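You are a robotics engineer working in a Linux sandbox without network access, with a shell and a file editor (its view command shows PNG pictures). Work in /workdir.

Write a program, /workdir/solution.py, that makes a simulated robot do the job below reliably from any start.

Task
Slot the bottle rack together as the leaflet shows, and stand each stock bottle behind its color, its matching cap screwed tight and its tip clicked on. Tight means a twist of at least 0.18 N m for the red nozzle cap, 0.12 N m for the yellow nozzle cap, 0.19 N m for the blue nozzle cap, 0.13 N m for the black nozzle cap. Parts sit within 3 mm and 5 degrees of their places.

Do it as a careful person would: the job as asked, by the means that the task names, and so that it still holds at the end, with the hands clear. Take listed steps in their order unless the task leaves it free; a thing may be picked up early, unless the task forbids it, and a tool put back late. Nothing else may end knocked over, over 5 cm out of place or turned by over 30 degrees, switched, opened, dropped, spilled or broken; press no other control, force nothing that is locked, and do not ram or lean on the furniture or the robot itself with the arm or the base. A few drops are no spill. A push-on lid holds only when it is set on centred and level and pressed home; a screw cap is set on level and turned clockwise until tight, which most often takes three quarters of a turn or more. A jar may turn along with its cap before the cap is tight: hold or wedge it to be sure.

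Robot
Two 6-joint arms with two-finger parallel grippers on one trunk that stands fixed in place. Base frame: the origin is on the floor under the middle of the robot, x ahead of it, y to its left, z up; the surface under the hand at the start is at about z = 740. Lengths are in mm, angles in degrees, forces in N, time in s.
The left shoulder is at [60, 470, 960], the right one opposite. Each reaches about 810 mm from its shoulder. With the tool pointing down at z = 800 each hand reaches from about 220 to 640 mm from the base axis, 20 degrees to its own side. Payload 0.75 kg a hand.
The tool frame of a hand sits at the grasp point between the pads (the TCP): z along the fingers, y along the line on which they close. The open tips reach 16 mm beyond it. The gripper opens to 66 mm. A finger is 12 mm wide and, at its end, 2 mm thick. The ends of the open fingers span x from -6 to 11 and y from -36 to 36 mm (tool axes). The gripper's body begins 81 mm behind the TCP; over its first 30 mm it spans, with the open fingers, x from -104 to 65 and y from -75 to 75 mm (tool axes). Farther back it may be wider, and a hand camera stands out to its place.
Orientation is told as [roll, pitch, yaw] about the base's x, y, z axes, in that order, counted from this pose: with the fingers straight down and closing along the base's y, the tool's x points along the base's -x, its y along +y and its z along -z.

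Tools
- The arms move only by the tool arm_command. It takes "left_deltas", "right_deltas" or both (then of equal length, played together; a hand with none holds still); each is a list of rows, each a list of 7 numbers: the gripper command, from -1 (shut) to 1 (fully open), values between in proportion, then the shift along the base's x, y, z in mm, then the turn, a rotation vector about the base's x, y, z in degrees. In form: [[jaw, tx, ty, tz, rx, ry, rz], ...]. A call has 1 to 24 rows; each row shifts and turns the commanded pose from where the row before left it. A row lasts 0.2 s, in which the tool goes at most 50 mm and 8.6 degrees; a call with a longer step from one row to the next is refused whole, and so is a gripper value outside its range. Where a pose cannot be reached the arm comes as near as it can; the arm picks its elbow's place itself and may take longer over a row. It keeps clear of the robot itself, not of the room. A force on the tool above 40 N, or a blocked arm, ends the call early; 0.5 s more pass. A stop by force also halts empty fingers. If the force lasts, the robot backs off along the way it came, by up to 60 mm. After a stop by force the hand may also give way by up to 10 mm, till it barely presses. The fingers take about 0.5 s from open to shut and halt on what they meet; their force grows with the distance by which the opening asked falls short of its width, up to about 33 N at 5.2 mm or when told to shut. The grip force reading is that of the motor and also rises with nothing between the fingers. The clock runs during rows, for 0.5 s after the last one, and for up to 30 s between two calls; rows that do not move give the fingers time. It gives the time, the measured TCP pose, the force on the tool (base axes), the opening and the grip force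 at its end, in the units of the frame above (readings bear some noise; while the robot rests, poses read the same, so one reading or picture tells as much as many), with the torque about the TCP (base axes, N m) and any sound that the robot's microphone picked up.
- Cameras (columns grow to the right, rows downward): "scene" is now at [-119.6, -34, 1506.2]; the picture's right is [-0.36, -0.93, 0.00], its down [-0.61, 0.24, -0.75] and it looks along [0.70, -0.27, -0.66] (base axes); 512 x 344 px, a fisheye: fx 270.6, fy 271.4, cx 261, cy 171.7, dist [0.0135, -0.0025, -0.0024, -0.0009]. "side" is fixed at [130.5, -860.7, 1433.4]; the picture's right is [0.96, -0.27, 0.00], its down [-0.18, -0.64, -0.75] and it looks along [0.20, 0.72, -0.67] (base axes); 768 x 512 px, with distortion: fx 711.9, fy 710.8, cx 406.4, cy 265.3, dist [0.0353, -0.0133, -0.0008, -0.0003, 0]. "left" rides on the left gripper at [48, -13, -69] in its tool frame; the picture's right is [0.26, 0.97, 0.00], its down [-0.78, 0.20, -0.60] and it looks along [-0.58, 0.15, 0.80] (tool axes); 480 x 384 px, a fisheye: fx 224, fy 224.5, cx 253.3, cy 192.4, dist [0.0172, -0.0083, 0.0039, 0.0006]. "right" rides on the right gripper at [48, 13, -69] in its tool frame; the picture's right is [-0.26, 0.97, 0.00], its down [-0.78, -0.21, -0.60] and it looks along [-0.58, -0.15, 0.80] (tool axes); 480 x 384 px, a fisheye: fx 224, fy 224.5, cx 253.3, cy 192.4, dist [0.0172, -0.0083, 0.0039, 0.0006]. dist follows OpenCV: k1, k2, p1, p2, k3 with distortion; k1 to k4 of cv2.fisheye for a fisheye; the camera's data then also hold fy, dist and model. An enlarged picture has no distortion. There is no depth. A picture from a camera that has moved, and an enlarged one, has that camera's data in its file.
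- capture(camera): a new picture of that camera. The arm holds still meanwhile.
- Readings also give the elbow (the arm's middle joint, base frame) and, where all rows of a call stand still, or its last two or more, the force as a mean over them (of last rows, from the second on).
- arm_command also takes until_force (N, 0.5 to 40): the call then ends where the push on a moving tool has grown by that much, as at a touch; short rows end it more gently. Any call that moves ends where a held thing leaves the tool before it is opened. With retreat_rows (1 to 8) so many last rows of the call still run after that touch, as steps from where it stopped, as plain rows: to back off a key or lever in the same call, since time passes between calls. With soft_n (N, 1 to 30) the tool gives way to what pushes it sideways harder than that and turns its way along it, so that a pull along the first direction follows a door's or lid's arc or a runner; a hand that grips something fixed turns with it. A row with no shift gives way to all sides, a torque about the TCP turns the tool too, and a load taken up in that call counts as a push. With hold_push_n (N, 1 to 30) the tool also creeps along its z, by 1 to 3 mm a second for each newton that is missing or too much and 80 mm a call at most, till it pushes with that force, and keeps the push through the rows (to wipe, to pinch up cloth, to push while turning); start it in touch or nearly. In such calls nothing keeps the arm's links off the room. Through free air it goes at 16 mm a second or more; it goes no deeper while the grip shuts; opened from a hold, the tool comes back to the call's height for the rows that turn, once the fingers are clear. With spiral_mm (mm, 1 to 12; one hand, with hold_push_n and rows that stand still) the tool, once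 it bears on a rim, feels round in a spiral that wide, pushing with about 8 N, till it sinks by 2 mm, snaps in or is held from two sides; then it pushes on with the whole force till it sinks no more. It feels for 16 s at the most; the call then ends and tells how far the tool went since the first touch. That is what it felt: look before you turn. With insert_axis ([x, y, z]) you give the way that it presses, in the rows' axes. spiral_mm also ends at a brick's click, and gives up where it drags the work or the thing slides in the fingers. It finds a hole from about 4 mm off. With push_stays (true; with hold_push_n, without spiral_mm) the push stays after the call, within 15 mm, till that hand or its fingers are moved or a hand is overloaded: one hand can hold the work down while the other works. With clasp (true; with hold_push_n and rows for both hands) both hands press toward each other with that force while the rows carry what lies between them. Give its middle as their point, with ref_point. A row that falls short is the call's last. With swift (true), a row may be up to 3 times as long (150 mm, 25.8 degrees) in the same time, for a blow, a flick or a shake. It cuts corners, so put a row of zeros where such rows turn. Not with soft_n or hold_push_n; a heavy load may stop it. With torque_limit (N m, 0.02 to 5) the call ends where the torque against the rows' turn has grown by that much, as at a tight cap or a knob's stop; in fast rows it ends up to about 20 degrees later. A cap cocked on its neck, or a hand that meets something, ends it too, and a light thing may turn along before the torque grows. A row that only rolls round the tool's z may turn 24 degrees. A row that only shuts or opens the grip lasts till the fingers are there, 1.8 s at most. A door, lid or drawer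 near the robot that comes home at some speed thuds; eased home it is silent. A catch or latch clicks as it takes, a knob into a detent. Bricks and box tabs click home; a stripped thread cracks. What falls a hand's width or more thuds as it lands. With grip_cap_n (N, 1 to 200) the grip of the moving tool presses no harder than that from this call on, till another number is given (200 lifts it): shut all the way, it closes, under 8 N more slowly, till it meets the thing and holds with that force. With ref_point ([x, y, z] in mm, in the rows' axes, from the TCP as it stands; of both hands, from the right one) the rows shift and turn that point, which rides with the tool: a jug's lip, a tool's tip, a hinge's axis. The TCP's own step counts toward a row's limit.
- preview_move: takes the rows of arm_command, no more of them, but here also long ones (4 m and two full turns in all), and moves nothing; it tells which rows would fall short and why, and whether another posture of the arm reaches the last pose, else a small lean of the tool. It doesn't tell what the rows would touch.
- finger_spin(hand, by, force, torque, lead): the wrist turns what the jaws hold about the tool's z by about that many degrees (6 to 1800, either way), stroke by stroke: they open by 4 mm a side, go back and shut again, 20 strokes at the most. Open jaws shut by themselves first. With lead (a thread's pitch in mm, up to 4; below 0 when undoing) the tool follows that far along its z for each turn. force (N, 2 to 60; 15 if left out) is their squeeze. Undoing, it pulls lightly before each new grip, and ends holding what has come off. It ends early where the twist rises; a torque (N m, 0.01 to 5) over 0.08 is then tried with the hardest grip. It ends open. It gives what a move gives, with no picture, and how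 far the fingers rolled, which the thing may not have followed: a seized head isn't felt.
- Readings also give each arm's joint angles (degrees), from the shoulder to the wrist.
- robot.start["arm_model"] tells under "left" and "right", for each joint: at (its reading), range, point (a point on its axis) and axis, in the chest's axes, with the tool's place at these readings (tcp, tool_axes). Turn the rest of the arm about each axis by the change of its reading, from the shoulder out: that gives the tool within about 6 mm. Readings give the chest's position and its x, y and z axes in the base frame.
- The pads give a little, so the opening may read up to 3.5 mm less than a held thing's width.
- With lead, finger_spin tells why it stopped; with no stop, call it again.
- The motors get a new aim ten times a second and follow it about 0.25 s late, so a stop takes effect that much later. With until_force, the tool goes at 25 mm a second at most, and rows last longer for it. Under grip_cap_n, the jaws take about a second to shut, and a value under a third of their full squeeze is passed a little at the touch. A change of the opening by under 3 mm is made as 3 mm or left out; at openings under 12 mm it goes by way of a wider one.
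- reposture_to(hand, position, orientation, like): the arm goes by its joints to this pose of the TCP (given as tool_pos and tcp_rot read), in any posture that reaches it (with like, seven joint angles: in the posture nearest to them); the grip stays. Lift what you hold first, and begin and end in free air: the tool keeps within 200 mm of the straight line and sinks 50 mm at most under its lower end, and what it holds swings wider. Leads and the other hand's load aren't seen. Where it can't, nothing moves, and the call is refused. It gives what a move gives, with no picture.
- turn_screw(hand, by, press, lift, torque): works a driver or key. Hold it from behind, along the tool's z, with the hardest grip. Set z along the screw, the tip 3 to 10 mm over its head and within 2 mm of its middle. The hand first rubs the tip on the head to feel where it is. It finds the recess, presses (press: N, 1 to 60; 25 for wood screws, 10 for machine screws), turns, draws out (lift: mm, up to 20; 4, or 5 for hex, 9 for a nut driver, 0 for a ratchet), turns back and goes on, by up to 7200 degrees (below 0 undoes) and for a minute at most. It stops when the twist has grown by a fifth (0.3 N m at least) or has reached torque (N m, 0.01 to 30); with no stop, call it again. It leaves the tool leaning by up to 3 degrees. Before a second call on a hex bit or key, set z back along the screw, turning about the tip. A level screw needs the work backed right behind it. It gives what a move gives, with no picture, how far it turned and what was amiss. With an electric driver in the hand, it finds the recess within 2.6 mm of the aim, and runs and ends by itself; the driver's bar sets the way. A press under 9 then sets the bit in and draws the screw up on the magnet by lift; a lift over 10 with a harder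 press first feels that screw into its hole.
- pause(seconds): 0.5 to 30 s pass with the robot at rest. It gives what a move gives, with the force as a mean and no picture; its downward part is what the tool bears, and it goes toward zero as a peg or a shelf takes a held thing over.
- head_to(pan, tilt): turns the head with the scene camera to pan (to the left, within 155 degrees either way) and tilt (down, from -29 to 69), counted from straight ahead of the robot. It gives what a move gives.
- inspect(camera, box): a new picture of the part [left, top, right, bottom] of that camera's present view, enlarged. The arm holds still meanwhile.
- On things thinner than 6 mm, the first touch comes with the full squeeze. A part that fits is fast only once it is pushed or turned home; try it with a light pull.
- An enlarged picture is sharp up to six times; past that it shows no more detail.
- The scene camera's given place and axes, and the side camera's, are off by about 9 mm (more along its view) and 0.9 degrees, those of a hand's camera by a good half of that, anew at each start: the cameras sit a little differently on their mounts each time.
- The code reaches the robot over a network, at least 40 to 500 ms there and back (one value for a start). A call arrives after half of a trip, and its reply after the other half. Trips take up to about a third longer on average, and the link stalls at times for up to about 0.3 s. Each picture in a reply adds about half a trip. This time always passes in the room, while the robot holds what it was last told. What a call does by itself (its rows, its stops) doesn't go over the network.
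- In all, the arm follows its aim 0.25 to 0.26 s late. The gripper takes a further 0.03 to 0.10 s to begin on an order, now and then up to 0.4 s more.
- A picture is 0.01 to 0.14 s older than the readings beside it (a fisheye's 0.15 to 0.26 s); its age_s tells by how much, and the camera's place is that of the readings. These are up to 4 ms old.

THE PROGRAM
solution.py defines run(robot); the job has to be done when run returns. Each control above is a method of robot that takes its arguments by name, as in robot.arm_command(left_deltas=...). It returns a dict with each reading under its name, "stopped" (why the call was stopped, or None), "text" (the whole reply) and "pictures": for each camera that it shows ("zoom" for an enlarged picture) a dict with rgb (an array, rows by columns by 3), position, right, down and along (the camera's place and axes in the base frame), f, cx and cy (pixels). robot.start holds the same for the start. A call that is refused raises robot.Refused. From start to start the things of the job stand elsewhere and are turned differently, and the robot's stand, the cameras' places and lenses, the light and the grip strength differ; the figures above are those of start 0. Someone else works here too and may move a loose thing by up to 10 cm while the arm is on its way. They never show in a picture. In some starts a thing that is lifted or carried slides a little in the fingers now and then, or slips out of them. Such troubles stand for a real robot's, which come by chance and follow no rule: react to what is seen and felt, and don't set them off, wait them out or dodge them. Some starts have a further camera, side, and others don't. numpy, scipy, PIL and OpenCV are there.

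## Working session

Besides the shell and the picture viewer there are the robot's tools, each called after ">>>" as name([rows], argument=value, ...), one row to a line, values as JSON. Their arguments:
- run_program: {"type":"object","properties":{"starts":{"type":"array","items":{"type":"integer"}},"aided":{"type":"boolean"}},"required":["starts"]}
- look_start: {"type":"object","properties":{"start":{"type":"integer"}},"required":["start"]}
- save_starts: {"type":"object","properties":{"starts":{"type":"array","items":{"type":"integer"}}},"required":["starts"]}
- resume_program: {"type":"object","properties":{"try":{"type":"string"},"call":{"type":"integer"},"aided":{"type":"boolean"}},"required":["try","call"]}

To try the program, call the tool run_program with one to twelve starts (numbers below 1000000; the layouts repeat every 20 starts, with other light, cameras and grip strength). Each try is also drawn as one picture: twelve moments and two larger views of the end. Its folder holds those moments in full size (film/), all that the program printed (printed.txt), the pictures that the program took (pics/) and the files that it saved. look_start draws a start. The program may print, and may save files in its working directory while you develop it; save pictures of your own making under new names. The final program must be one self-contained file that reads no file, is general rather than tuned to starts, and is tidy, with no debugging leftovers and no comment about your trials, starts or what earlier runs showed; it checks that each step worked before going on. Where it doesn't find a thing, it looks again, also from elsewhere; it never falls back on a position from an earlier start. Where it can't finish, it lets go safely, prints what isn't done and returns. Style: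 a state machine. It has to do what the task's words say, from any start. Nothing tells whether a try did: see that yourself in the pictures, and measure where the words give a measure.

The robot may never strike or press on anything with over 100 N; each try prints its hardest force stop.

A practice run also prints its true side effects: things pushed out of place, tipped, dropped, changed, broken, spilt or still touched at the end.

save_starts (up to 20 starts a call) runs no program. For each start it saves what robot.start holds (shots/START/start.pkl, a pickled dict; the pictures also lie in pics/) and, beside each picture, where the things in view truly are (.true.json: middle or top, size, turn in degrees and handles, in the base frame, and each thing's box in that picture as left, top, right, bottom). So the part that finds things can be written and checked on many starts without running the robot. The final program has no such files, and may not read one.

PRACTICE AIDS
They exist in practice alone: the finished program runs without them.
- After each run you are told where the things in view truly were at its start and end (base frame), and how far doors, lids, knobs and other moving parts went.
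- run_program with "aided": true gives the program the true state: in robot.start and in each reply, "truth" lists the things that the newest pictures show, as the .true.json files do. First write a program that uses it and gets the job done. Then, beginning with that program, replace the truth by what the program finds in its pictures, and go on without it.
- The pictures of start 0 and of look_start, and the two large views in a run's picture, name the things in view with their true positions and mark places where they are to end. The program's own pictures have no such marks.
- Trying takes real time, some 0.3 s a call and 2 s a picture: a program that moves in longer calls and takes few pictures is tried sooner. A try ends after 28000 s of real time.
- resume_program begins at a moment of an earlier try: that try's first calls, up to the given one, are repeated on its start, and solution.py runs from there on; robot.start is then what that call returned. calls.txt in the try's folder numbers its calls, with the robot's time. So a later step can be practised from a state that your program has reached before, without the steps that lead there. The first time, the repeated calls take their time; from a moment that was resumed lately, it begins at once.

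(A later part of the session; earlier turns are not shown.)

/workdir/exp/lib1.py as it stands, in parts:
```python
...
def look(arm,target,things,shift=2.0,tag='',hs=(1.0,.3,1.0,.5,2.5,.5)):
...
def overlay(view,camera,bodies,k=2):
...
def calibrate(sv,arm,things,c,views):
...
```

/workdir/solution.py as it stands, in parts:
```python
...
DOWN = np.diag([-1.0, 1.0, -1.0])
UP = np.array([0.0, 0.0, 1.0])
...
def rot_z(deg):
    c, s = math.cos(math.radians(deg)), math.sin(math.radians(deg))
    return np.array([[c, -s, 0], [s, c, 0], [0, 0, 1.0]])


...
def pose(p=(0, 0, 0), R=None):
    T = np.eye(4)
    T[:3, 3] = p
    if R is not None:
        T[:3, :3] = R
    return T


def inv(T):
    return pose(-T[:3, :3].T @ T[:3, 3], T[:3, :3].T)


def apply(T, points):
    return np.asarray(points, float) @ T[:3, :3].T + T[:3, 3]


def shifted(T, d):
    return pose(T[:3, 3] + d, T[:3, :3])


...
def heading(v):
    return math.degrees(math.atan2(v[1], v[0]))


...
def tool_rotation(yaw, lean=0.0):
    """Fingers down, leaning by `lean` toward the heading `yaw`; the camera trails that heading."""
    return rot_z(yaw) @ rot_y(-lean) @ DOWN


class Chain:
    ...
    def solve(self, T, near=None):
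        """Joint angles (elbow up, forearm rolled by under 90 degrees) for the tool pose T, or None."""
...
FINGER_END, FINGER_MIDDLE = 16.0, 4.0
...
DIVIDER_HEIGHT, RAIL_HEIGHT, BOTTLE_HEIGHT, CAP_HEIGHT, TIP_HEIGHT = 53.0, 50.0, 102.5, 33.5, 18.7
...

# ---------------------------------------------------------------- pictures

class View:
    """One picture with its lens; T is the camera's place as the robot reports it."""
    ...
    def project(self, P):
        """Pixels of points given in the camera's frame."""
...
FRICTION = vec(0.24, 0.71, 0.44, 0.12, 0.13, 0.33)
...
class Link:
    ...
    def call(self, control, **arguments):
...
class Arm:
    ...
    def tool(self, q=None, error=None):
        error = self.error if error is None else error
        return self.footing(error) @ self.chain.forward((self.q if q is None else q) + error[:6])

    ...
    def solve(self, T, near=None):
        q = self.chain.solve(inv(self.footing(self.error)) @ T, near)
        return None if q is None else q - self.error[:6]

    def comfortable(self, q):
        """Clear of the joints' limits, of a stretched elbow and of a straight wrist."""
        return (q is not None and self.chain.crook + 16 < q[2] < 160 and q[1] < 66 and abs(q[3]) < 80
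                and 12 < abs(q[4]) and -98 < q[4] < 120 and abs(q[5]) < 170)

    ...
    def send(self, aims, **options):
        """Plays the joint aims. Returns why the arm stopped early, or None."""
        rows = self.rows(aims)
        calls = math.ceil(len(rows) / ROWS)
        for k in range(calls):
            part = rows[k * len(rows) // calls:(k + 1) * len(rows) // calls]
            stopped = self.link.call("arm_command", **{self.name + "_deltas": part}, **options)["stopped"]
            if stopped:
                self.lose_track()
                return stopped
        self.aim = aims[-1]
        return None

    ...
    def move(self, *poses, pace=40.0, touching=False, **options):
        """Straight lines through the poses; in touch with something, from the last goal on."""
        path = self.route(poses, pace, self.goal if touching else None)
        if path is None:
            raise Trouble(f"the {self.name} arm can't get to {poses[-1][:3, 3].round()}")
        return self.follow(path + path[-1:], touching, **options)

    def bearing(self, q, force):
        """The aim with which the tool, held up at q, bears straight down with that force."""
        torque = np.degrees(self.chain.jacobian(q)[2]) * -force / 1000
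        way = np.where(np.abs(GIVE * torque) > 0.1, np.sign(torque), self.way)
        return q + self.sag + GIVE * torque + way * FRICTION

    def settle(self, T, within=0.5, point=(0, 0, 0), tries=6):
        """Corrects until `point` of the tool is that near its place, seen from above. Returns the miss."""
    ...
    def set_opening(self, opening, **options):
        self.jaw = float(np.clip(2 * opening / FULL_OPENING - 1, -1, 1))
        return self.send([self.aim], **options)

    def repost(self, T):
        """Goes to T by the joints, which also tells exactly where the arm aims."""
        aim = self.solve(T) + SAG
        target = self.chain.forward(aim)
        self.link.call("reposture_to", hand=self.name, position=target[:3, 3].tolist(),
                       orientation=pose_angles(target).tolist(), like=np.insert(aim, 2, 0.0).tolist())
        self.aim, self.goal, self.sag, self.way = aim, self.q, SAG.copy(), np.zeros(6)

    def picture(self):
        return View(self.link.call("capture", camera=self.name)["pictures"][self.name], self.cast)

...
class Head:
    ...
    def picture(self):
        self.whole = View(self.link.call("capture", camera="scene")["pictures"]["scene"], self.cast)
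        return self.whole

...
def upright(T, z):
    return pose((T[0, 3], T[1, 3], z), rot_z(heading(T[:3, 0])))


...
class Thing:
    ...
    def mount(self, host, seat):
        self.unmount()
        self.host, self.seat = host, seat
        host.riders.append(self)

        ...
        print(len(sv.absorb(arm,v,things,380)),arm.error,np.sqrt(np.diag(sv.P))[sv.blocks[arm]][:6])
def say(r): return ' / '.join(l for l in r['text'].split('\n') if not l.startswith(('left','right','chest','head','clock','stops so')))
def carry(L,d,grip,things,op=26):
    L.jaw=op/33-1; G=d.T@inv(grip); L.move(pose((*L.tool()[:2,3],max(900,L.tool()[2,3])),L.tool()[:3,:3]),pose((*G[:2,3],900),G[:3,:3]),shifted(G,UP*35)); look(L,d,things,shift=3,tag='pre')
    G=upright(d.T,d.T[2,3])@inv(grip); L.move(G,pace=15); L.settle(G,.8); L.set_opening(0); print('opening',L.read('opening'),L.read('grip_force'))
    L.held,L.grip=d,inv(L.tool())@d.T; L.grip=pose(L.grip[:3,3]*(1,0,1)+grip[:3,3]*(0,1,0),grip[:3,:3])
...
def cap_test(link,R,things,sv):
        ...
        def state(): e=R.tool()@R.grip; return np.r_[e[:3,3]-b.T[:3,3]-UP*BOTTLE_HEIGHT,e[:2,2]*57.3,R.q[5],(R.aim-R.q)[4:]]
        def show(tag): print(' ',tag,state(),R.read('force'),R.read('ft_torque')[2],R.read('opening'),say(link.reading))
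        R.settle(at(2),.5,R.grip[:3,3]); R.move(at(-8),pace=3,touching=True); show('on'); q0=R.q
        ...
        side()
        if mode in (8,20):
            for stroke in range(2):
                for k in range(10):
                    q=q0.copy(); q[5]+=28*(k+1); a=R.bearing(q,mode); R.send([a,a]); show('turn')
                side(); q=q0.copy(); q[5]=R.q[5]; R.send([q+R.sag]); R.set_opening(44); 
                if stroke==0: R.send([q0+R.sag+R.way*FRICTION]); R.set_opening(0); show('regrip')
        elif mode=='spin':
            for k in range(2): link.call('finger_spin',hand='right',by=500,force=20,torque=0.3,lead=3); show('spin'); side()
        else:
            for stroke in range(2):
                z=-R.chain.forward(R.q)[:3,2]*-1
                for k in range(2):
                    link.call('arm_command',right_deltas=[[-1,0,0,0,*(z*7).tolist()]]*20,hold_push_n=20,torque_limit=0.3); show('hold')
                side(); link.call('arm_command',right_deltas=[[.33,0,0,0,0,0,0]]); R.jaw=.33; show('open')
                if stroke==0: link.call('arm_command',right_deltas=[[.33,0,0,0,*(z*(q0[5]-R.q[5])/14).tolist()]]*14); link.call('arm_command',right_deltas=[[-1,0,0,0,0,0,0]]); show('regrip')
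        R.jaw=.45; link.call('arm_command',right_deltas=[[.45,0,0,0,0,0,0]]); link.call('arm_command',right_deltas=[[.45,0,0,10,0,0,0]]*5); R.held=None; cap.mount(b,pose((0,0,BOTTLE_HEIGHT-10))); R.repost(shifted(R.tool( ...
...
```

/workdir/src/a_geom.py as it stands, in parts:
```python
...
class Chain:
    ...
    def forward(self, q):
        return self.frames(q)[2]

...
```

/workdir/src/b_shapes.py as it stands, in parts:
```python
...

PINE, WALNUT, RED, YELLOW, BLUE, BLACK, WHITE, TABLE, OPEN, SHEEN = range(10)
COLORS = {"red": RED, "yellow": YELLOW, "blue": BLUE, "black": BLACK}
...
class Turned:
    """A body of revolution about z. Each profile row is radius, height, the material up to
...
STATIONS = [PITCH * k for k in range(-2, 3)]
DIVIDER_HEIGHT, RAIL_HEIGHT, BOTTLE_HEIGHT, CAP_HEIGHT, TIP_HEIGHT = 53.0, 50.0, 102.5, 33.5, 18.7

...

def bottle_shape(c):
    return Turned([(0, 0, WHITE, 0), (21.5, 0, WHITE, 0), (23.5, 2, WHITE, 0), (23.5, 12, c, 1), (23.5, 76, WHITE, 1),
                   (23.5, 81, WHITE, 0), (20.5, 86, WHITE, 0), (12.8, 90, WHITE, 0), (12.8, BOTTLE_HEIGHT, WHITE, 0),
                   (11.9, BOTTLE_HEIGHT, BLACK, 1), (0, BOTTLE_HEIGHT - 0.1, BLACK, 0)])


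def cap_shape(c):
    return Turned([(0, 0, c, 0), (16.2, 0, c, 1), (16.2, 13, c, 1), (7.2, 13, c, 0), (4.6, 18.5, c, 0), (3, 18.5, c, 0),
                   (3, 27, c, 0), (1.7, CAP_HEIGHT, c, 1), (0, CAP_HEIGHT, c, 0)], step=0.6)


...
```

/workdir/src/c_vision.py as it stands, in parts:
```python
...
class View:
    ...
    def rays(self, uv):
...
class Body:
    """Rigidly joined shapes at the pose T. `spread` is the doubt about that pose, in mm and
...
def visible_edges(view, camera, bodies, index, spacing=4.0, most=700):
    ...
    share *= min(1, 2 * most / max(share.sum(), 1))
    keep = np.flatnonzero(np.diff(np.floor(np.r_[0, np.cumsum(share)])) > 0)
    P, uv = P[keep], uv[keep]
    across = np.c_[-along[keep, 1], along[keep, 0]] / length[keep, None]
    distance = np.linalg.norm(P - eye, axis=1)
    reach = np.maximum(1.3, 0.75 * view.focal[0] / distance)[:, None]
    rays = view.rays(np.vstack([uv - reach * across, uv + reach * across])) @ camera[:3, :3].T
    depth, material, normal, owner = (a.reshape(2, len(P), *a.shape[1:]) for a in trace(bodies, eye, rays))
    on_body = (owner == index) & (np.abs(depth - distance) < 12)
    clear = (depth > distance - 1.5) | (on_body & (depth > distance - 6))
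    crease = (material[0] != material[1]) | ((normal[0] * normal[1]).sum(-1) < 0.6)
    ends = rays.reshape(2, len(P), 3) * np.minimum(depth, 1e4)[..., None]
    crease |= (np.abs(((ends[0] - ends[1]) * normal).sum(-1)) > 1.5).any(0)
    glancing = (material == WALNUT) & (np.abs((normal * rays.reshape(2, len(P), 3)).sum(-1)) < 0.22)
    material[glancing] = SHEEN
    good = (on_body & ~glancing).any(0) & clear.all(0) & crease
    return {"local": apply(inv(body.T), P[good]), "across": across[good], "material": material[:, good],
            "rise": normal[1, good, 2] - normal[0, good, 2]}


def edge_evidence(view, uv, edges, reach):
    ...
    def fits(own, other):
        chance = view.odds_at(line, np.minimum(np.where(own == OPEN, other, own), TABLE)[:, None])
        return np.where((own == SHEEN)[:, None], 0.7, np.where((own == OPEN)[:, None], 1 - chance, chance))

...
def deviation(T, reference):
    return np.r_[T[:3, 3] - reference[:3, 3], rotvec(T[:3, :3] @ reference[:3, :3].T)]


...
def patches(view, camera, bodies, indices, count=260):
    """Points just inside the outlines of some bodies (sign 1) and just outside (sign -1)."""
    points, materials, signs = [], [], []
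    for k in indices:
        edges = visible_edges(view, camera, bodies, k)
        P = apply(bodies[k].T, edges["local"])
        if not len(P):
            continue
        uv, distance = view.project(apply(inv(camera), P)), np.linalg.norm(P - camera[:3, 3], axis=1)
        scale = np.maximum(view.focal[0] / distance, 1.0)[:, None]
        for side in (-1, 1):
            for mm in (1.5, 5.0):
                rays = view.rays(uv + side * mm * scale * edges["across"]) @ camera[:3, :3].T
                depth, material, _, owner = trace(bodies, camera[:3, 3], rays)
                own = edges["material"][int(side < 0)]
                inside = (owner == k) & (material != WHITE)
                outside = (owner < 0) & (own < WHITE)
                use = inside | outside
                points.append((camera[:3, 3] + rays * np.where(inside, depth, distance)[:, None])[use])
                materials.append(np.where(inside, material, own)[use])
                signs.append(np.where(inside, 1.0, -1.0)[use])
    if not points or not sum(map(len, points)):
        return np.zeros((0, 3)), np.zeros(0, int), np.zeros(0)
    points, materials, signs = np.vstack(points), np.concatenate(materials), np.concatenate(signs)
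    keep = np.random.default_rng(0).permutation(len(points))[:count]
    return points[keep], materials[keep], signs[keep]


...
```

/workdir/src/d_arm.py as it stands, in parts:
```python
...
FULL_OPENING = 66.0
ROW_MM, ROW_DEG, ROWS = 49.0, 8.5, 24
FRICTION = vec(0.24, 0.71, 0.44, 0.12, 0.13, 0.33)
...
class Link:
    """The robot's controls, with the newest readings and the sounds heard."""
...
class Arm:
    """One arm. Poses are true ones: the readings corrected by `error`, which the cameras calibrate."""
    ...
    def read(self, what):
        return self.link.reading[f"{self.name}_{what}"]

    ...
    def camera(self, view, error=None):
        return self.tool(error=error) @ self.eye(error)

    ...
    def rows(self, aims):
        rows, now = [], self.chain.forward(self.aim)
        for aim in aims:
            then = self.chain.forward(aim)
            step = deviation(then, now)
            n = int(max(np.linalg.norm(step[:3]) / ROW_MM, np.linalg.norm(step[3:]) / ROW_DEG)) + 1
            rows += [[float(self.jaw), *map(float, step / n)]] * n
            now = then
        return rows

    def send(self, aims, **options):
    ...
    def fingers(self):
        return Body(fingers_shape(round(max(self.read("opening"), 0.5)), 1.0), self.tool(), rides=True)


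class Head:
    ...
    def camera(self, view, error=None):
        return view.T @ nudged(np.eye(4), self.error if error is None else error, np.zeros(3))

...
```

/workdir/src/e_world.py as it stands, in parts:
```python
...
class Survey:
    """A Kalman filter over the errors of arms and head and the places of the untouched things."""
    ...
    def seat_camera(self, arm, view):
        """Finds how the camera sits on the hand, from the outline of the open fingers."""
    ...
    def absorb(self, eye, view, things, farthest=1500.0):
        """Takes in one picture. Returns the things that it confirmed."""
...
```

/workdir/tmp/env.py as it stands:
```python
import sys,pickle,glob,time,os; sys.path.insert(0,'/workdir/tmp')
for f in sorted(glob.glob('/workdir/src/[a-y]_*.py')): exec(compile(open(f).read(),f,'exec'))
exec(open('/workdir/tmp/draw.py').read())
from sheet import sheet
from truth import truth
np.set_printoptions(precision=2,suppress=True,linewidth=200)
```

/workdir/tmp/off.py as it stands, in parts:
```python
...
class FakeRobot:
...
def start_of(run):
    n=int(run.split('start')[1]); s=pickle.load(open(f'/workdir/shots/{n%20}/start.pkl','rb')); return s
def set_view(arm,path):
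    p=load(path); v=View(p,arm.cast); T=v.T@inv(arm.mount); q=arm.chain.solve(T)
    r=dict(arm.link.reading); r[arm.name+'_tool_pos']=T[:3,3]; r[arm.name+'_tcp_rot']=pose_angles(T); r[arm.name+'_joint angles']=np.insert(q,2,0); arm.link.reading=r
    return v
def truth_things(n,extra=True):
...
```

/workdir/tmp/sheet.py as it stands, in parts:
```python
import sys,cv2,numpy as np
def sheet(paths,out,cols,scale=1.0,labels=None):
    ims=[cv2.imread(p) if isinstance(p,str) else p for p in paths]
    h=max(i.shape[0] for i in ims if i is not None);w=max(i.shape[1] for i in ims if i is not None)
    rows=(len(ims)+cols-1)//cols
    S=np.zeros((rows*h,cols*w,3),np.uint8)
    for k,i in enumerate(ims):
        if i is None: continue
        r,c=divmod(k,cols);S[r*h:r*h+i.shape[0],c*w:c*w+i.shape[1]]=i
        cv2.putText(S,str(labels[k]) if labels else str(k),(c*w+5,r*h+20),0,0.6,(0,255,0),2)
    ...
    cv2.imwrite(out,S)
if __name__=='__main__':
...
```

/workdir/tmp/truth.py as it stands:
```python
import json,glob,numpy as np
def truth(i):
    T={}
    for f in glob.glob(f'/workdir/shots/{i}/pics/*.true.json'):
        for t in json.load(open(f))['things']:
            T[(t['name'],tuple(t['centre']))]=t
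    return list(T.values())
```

View /workdir/tmp/s1.png

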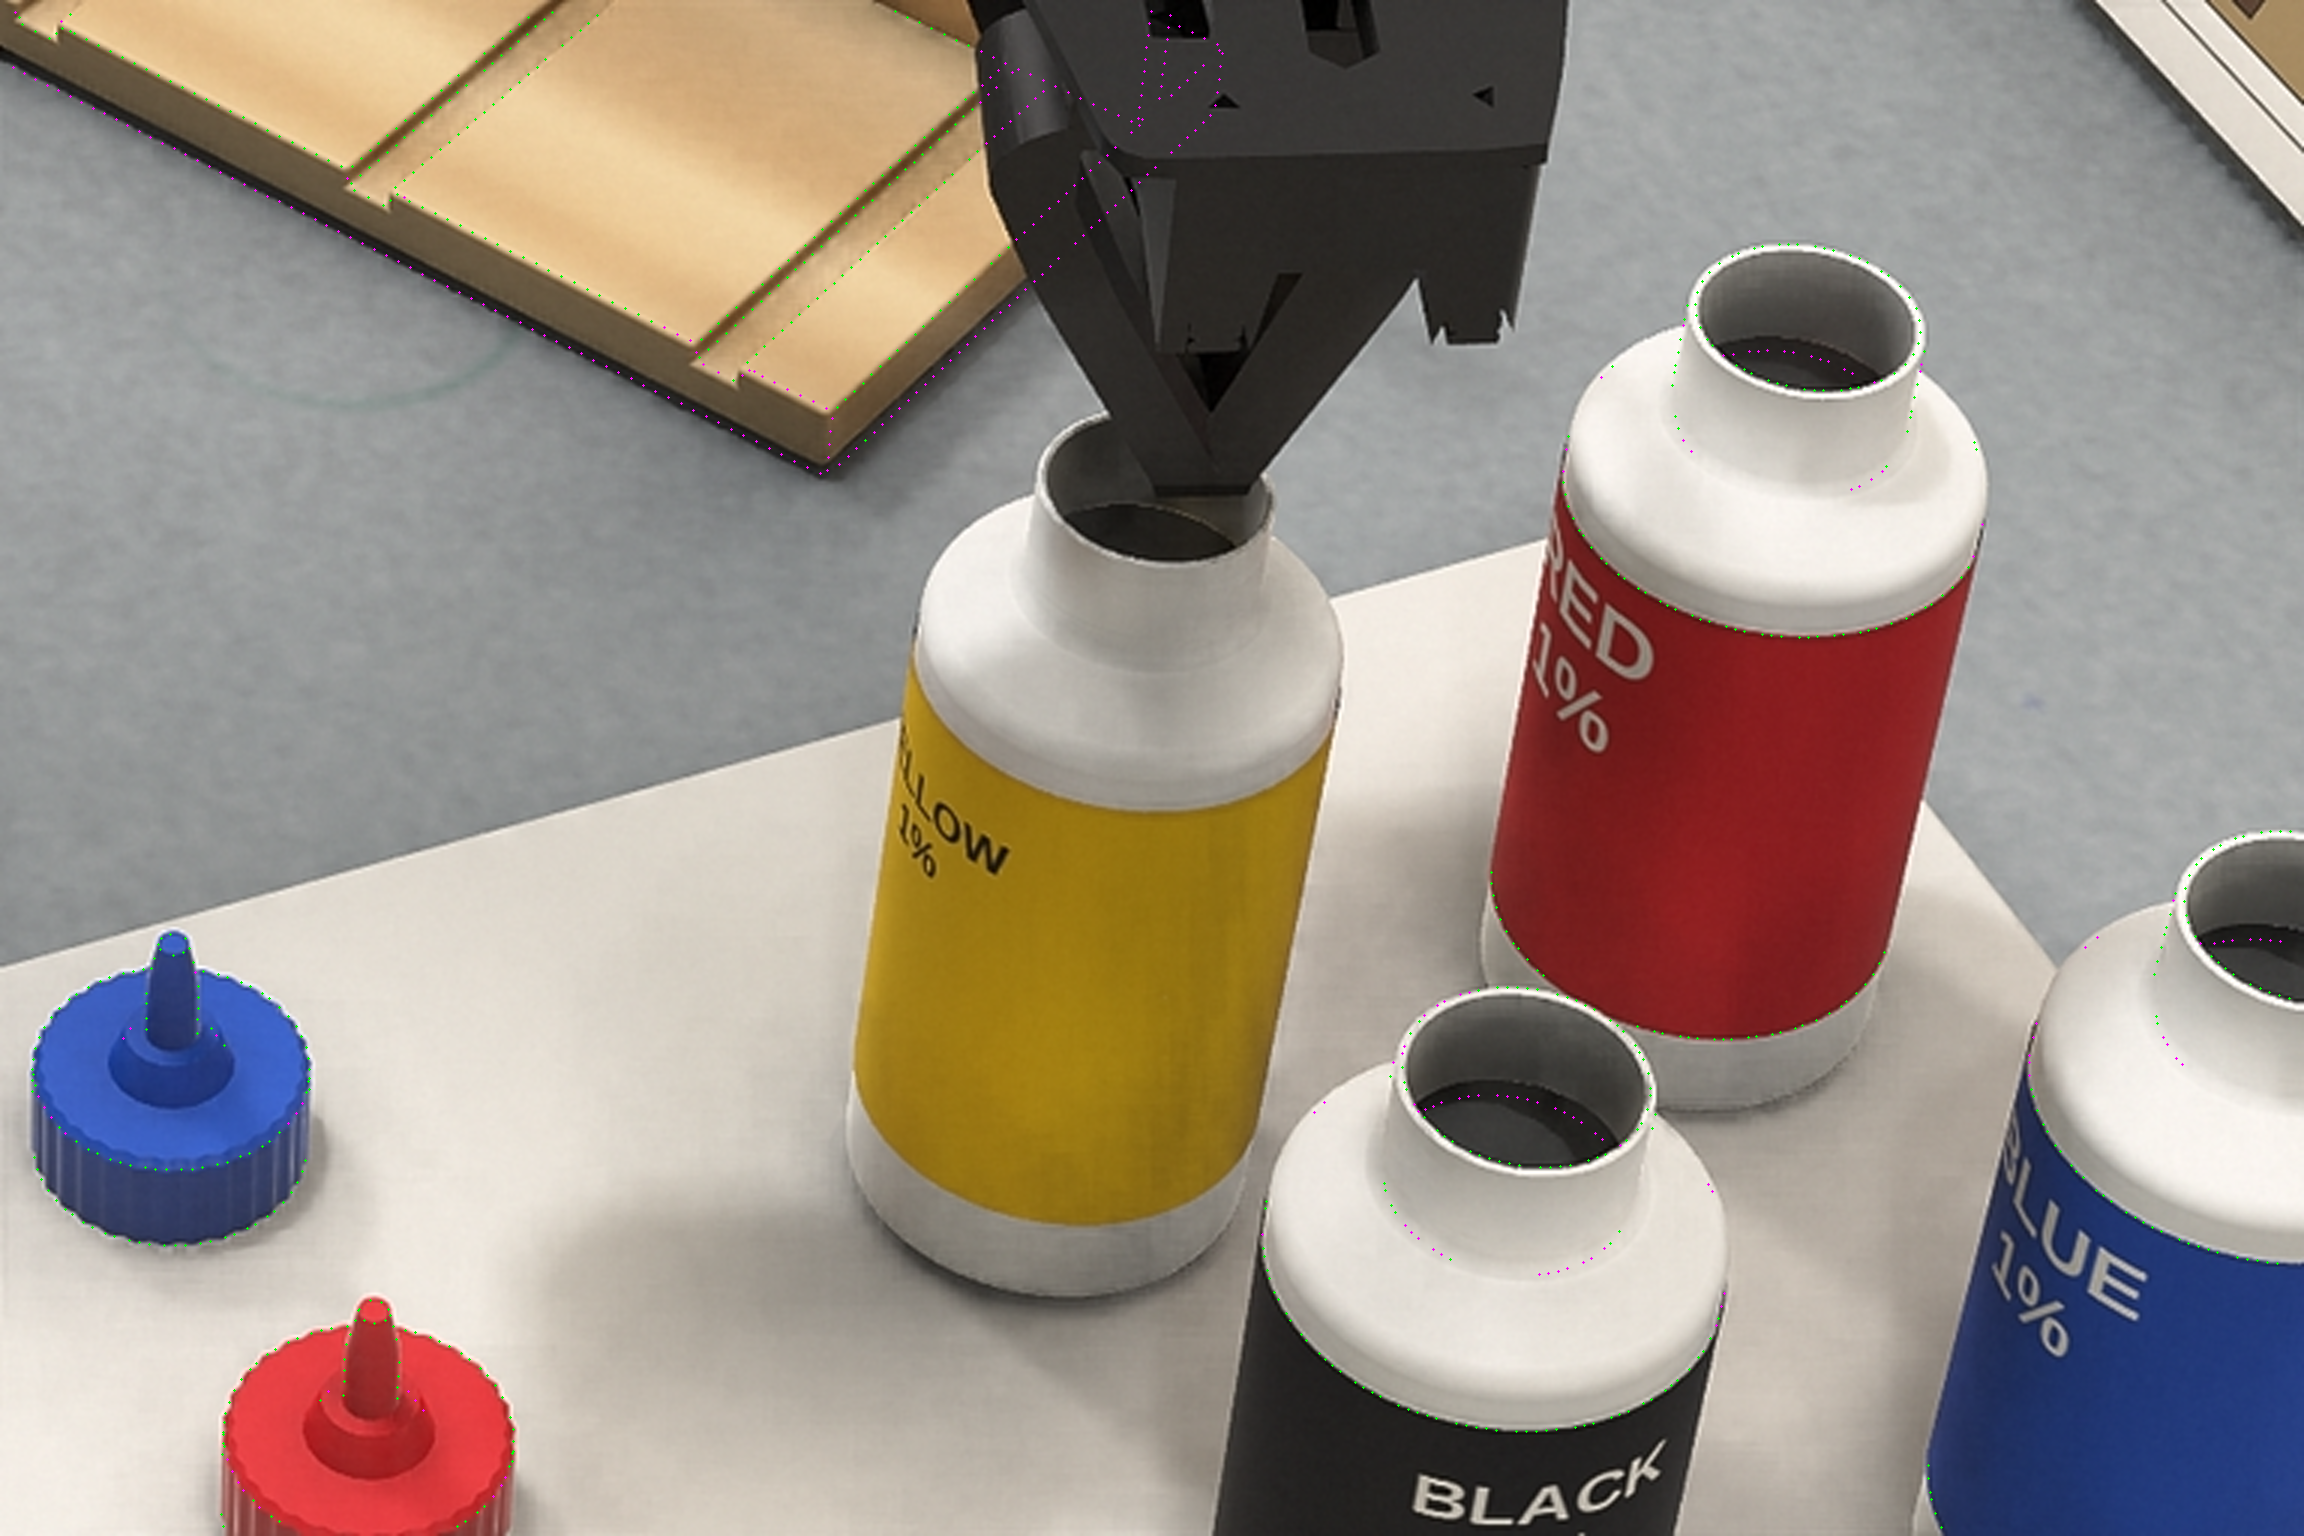

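```bash
cd /workdir; python3 - <<'E'
import re
s=open('src/b_shapes.py').read()
a=s.index('def bottle_shape'); b=s.index('def cap_shape')
s=s[:a]+'''def bottle_shape(c):
    return Turned([(0, 0, WHITE, 0), (21.5, 0, WHITE, 0), (23.4, 2, WHITE, 0), (23.4, 14, c, 1), (23.4, 79, WHITE, 1),
                   (23.4, 84, WHITE, 0), (21.8, 87.5, WHITE, 0), (13, 93, WHITE, 0), (13, BOTTLE_HEIGHT, WHITE, 0),
                   (12.2, BOTTLE_HEIGHT, BORE, 1), (12.2, 92, BORE, 0), (0, 92, BORE, 0)])


'''+s[b:]
s=s.replace('PINE, WALNUT, RED, YELLOW, BLUE, BLACK, WHITE, TABLE, OPEN, SHEEN = range(10)','PINE, WALNUT, RED, YELLOW, BLUE, BLACK, WHITE, TABLE, OPEN, SHEEN, BORE = range(11)').replace('102.5, 33.5','106.0, 33.5')
open('src/b_shapes.py','w').write(s)
s=open('src/c_vision.py').read()
s=s.replace('''    on_body = (owner == index) & (np.abs(depth - distance) < 12)
    clear = (depth > distance - 1.5) | (on_body & (depth > distance - 6))
''','''    facing = np.abs((normal * rays.reshape(2, len(P), 3)).sum(-1))
    rim = (facing < 0.35) & (owner[::-1] != index)
    on_body = (owner == index) & (np.abs(depth - distance) < np.where(rim, 25, 12))
    clear = (depth > distance - 1.5) | (on_body & (rim | (depth > distance - 6)))
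''').replace("glancing = (material == WALNUT) & (np.abs((normal * rays.reshape(2, len(P), 3)).sum(-1)) < 0.22)","glancing = (material == WALNUT) & (facing < 0.22)")
s=s.replace("return np.where((own == SHEEN)[:, None], 0.7,","return np.where((own >= SHEEN)[:, None], 0.7,")
s=s.replace("inside = (owner == k) & (material != WHITE)","inside = (owner == k) & (material < WHITE)")
open('src/c_vision.py','w').write(s)
s=open('src/d_arm.py').read()
s=s.replace('''        rows, now = [], self.chain.forward(self.aim)
        for aim in aims:
            then = self.chain.forward(aim)
            step = deviation(then, now)
            n = int(max(np.linalg.norm(step[:3]) / ROW_MM, np.linalg.norm(step[3:]) / ROW_DEG)) + 1
            rows += [[float(self.jaw), *map(float, step / n)]] * n
            now = then
        return rows
''','''        rows = []
        for first, last in zip([self.aim] + aims, aims):
            only_rolls = np.abs(last - first)[:5].max() < 1e-6
            n = int(np.abs(last - first).max() / (ROLL_DEG if only_rolls else ROW_DEG)) + 1
            while True:
                poses = [self.chain.forward(first + (last - first) * k / n) for k in range(n + 1)]
                steps = np.array([deviation(b, a) for a, b in zip(poses, poses[1:])])
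                if only_rolls or (np.linalg.norm(steps.reshape(-1, 2, 3), axis=2) < (ROW_MM, ROW_DEG)).all():
                    break
                n += 1
            rows += [[float(self.jaw), *step] for step in steps.tolist()]
        return rows
''').replace("ROW_MM, ROW_DEG, ROWS = 49.0, 8.5, 24","ROW_MM, ROW_DEG, ROLL_DEG, ROWS = 49.0, 8.5, 20.0, 24")
open('src/d_arm.py','w').write(s)
E
cat > tmp/b4.py <<'E'
exec(open('/workdir/tmp/off.py').read())
ims=[]
for run,n in (('014_start13',13),('014_start0',0)):
    link=Link(FakeRobot(start_of(run))); R=Arm(link,'right'); things=truth_things(n)
    sv=Survey([R],things); sv.P[17:,17:]/=400
    paths=sorted(glob.glob(f'runs/{run}/pics/*_right.png'))[1:7]
    for k,p in enumerate(paths):
        v=set_view(R,p)
        if k==0: sv.seat_camera(R,v)
        print(len(sv.absorb(R,v,things,450)),R.error)
    for p in paths[:2]:
        v=set_view(R,p); bs=[Body(t.shape,t.T,np.ones(6)) for t in things]+[R.fingers()]
        ims.append(overlay(v,R.camera(v),bs))
sheet(ims,'tmp/s1.png',2)
E
python3 tmp/b4.py
```

```text
7 [-0.66 -0.11 -0.02  2.33 -0.01  1.6   0.38 -0.94  0.36  0.15  0.03  0.14  1.64 -1.2  -0.29 -0.09  0.33]
8 [-0.88 -0.15  0.1   2.59  0.19  1.04  0.07  0.03  0.42  0.28  0.03  0.24  2.06 -0.85 -0.01 -0.26  0.45]
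7 [-0.96 -0.09 -0.06  2.84  0.28  0.82  0.18 -0.73  0.08  0.23  0.07  0.26  2.01 -0.87 -0.01 -0.27  0.42]
8 [-0.97 -0.16 -0.08  2.74  0.3   0.86  0.24 -0.57  0.11  0.3   0.19  0.26  2.01 -0.84 -0.01 -0.28  0.42]
7 [-1.07 -0.06 -0.31  2.75  0.42  0.86 -0.7  -0.11 -0.02  0.27  0.21  0.24  1.98 -0.82  0.02 -0.28  0.4 ]
6 [-0.89 -0.04 -0.46  2.81  0.54  1.08 -0.14 -1.29 -0.19  0.2   0.24  0.25  1.96 -0.83  0.03 -0.28  0.38]
7 [ 0.59 -0.25  0.16 -0.93 -1.26 -0.06 -2.37  0.29 -1.5  -0.06 -0.17  2.22  0.98 -0.71  0.08 -0.38  0.12]
8 [ 0.5  -0.31  0.22 -1.05 -1.04 -0.2  -3.22  1.   -0.94  0.01 -0.15  2.56  1.11 -0.18  0.17 -0.77  0.16]
8 [ 0.38 -0.34  0.25 -0.84 -1.32 -0.5  -4.02  0.8  -0.24 -0.2  -0.07  2.54  1.21 -0.2   0.23 -0.76  0.18]
8 [ 0.35 -0.24  0.03 -1.09 -1.32 -0.44 -5.12  1.34  0.08 -0.05  0.11  2.57  1.22 -0.12  0.23 -0.8   0.18]
8 [ 0.34 -0.22 -0.07 -1.05 -1.29 -0.52 -5.73  1.46  0.2  -0.07  0.15  2.61  1.25  0.03  0.27 -0.88  0.19]
5 [ 0.42 -0.22 -0.13 -1.07 -1.17 -0.4  -5.44  1.1  -0.52 -0.02  0.13  2.58  1.29  0.01  0.3  -0.86  0.2 ]
```

View /workdir/tmp/s1.png

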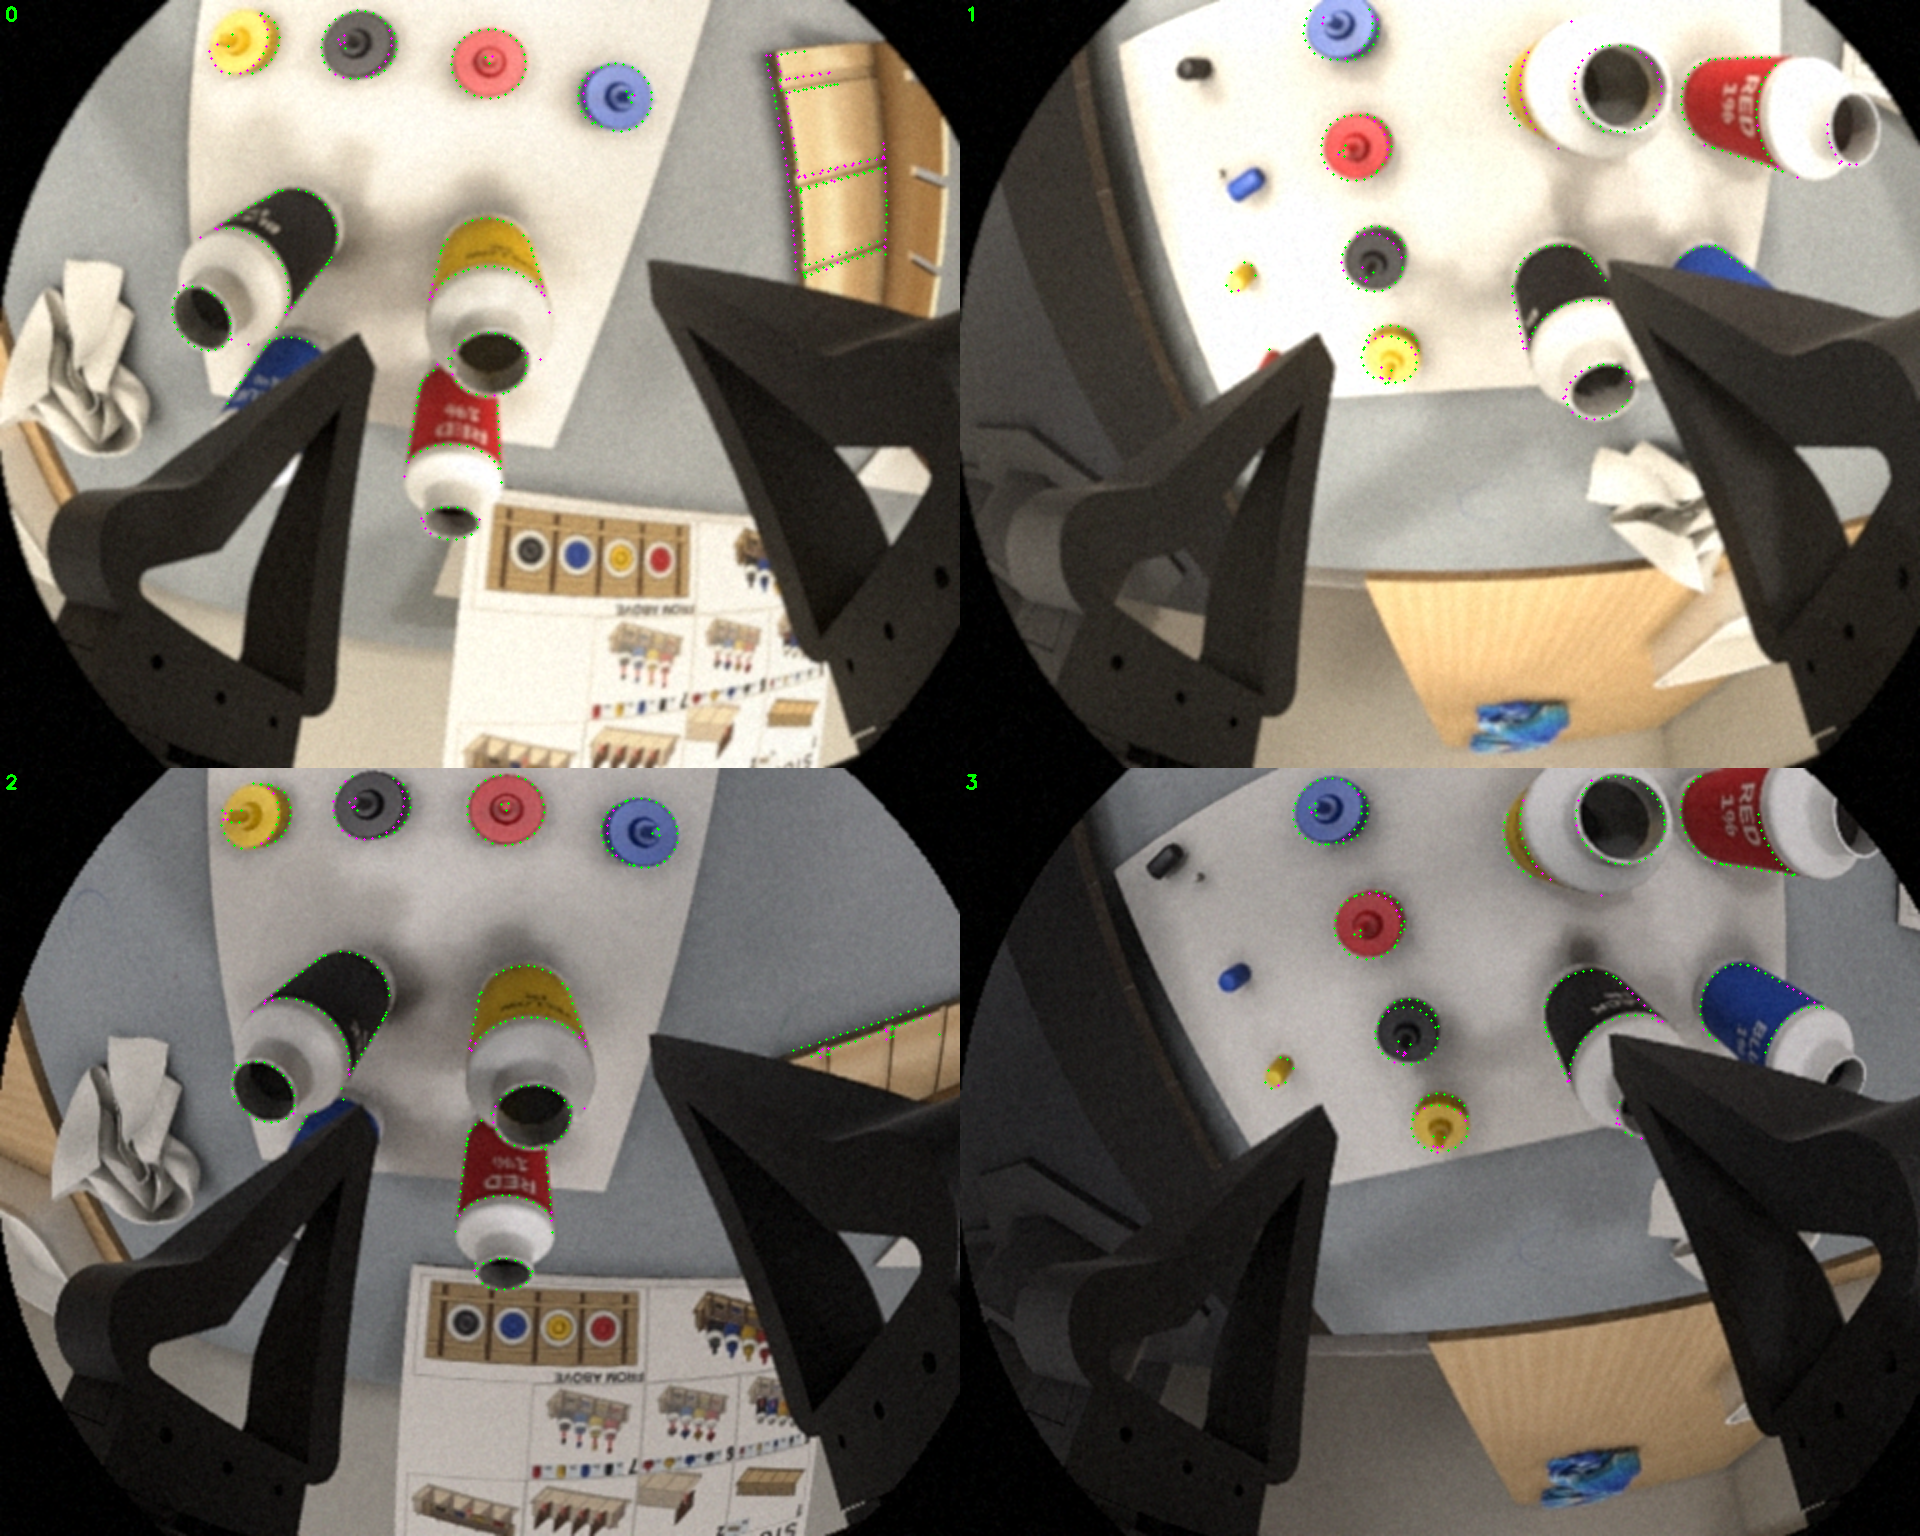

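```bash
cd /workdir; cat > exp/e9.py <<'E'
def say(r): return ' / '.join(l for l in r['text'].split('\n') if not l.startswith(('left','right','chest','head','clock','stops so','Tool pose','The ')))[:150]
def carry(L,d,grip,things,op=26):
    L.jaw=op/33-1; G=d.T@inv(grip); L.move(pose((*L.tool()[:2,3],max(900,L.tool()[2,3])),L.tool()[:3,:3]),pose((*G[:2,3],900),G[:3,:3]),shifted(G,UP*35)); b=look(L,d,things,shift=3,tag='pre')
    if b[0].agreement<.5: return False
    G=upright(d.T,d.floor)@inv(grip); L.move(shifted(G,UP*12),pace=15); look(L,d,things,shift=1,tag='pre2')
    G=upright(d.T,d.floor)@inv(grip); L.move(G,pace=10); L.settle(G,.6); L.set_opening(0); print('opening',L.read('opening'),L.read('grip_force'))
    L.held,L.grip=d,inv(L.tool())@upright(d.T,d.floor); L.grip=pose(L.grip[:3,3]*(1,0,1)+grip[:3,3]*(0,1,0),grip[:3,:3]); return True
def cap_test(link,R,things,sv,modes):
    g=lambda n:([t for t in things if t.name==n]+[None])[0]
    R.repost(pose((300,-300,950),tool_rotation(20)))
    calibrate(sv,R,things,g('red cap').T[:3,3]+(40,0,0),[(0,0,0),(-110,0,0),(0,25,60),(0,25,-60),(100,0,0)])
    for colour in ('yellow','black','red','blue'):
        cap,b,tip=g(colour+' cap'),g(colour+' bottle'),g(colour+' tip'); az=heading(b.T[:3,3]-R.chain.shoulder)
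        if not R.comfortable(R.solve(pose(b.T[:3,3]+UP*190,tool_rotation(az)))): continue
        mode=modes.pop(0); print('CAP',colour,mode,link.reading['clock'])
        cap.own=pose(cap.T[:3,3],rot_z(az+20)); grip=inv(pose((FINGER_MIDDLE,0,FINGER_END+2),DOWN))
        if not carry(R,cap,grip,things,op=48): modes.insert(0,mode); continue
        hs=(1.5,.3,1,1,1,.01)
        at=lambda h: pose(b.T[:3,3]+UP*(BOTTLE_HEIGHT+h),rot_z(az+140))@inv(R.grip)
        R.move(shifted(R.tool(),UP*130),at(30)); look(R,b,things,tag='hover',hs=hs); R.move(at(8),pace=5); look(R,b,things,tag='near',hs=hs)
        def state(): e=R.tool()@R.grip; return np.r_[e[:3,3]-b.T[:3,3]-UP*BOTTLE_HEIGHT,e[:2,2]*57.3,R.q[5],(R.aim-R.q)[5:]]
        def show(tag): print(' ',tag,state(),R.read('force'),R.read('ft_torque')[2],R.read('opening'),say(link.reading))
        R.settle(at(2),.5,R.grip[:3,3]); R.move(at(-13),pace=3,touching=True); show('on'); q0=R.q
        def side():
            if 'side' in link.robot.start['pictures']:
                v=View(link.robot.start['pictures']['side']); u,w=v.project(apply(inv(v.T),b.T[:3,3]+UP*80)); link.call('inspect',camera='side',box=[int(u-70),int(w-70),int(u+70),int(w+70)])
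        side()
        if mode in (10,20,28):
            for stroke in range(3):
                for k in range(7):
                    q=q0.copy(); q[5]+=40*(k+1); a=R.bearing(q,mode); R.send([a,a,a]); show('turn')
                side(); q=R.q; R.send([q+R.sag]); R.set_opening(44); side()
                if stroke<2: q[5]=q0[5]; R.send([q+R.sag+R.way*FRICTION]); R.set_opening(0); show('regrip'); q0=R.q
        elif mode=='spin':
            for k in range(2): link.call('finger_spin',hand='right',by=500,force=20,torque=0.3,lead=3); show('spin'); print(link.reading['text'][-400:]); side()
        else:
            for stroke in range(3):
                z=R.chain.forward(R.q)[:3,2]
                for k in range(2):
                    link.call('arm_command',right_deltas=[[-1,0,0,0,*(z*7).tolist()]]*20,hold_push_n=20,torque_limit=0.3); show('hold')
                side(); link.call('arm_command',right_deltas=[[.33,0,0,0,0,0,0]]); R.jaw=.33; show('open')
                if stroke<2: link.call('arm_command',right_deltas=[[.33,0,0,0,*(z*(q0[5]-R.q[5])/14).tolist()]]*14); link.call('arm_command',right_deltas=[[-1,0,0,0,0,0,0]]); show('regrip')
        R.jaw=.45; link.call('arm_command',right_deltas=[[.45,0,0,0,0,0,0]]); link.call('arm_command',right_deltas=[[.45,0,0,10,0,0,0]]*5); R.held=None; R.repost(shifted(R.tool(),UP*10))
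        cap.mount(b,pose((0,0,BOTTLE_HEIGHT-11))); R.move(pose(b.T[:3,3]+UP*150,tool_rotation(az))); look(R,b,things,shift=6,tag='capped'); side()
        if tip is None: continue
        tip.own=pose(tip.T[:3,3],rot_z(heading(tip.T[:3,3]-R.chain.shoulder))); grip=inv(pose((FINGER_MIDDLE,0,FINGER_END+5),DOWN))
        if not carry(R,tip,grip,things,op=28): continue
        at=lambda h: pose(b.T[:3,3]+UP*(BOTTLE_HEIGHT-11+CAP_HEIGHT+h),rot_z(az))@inv(R.grip)
        R.move(shifted(R.tool(),UP*20),pace=8); R.move(shifted(R.tool(),UP*130),at(15)); look(R,b,things,tag='tiphover',hs=hs); R.move(at(4),pace=5); look(R,b,things,tag='tipnear',hs=hs)
        R.settle(at(2),.4,R.grip[:3,3]); show('over'); R.move(at(-8),pace=2,touching=True); show('in'); R.move(at(-15),pace=2,touching=True); show('in'); side()
        q=R.q
        for f in (5,10,15,20,25,30): a=R.bearing(q,f); R.send([a,a,a]); show('press %d'%f)
        R.send([R.q+R.sag]); R.set_opening(26); R.held=None; R.move(shifted(R.tool(),UP*30),pace=10); side(); R.picture(); tip.mount(cap,pose((0,0,18)))
def run(robot):
    link=Link(robot); L=Arm(link,'left'); R=Arm(link,'right'); things=truth_things(robot.start); x=int([t for t in things if t.kind=='base'][0].T[0,3])
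    sv=Survey([L,R],things); sv.P[34:,34:]/=16
    modes=[20,'hold',28,'spin'] if x==397 else ['spin',10,'hold',20] if x%2 else ['hold',28,20,10]
    L.repost(pose((270,620,1060),tool_rotation(0))); cap_test(link,R,things,sv,modes)
E
cat src/[a-e]_*.py exp/lib1.py exp/e9.py > solution.py; python3 -c "
exec(open('tmp/env.py').read())
for i in range(20):
    T=truth(i); print(i,[int(t['centre'][0]) for t in T if 'base' in t['name']],[(t['name'][:3],int(np.hypot(t['centre'][0]-60,t['centre'][1]+470))) for t in T if 'bottle' in t['name'] and 'base' not in t['name']],[t['name'][:3] for t in T if 'tip' in t['name'] and t['centre'][2]>756])"
```

```text
0 [397] [('red', 475), ('yel', 394), ('blu', 456), ('bla', 371)] ['red', 'yel']
1 [468] [('red', 575), ('yel', 500), ('blu', 541), ('bla', 447)] ['red', 'yel']
2 [442] [('red', 641), ('yel', 565), ('blu', 602), ('bla', 523)] ['yel']
3 [333] [('red', 493), ('yel', 420), ('blu', 454), ('bla', 374)] ['yel']
4 [518] [('red', 671), ('yel', 595), ('blu', 635), ('bla', 561)] ['red', 'yel']
5 [472] [('red', 657), ('yel', 584), ('blu', 600), ('bla', 526)] ['red']
6 [372] [('red', 624), ('yel', 543), ('blu', 573), ('bla', 499)] ['red', 'yel']
7 [393] [('red', 585), ('yel', 516), ('blu', 548), ('bla', 461)] ['red', 'yel']
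8 [518] [('red', 590), ('yel', 510), ('blu', 571), ('bla', 481)] ['red', 'yel']
9 [381] [('red', 585), ('yel', 526), ('blu', 503), ('bla', 455)] ['red', 'yel']
10 [439] [('red', 577), ('yel', 482), ('blu', 543), ('bla', 462)] []
11 [434] [('red', 525), ('yel', 449), ('blu', 491), ('bla', 409)] ['red', 'yel']
12 [456] [('red', 566), ('yel', 496), ('blu', 523), ('bla', 426)] ['red', 'yel']
13 [344] [('red', 507), ('yel', 431), ('blu', 473), ('bla', 391)] ['red', 'yel']
14 [371] [('red', 582), ('yel', 515), ('blu', 528), ('bla', 457)] ['red', 'yel']
15 [339] [('red', 572), ('yel', 510), ('blu', 525), ('bla', 441)] ['red', 'yel']
16 [425] [('red', 619), ('yel', 548), ('blu', 595), ('bla', 497)] ['yel']
17 [450] [('red', 592), ('yel', 515), ('blu', 562), ('bla', 479)] ['red', 'yel']
18 [470] [('red', 563), ('yel', 484), ('blu', 533), ('bla', 450)] ['yel']
19 [478] [('red', 570), ('yel', 502), ('blu', 522), ('bla', 446)] ['red']
```

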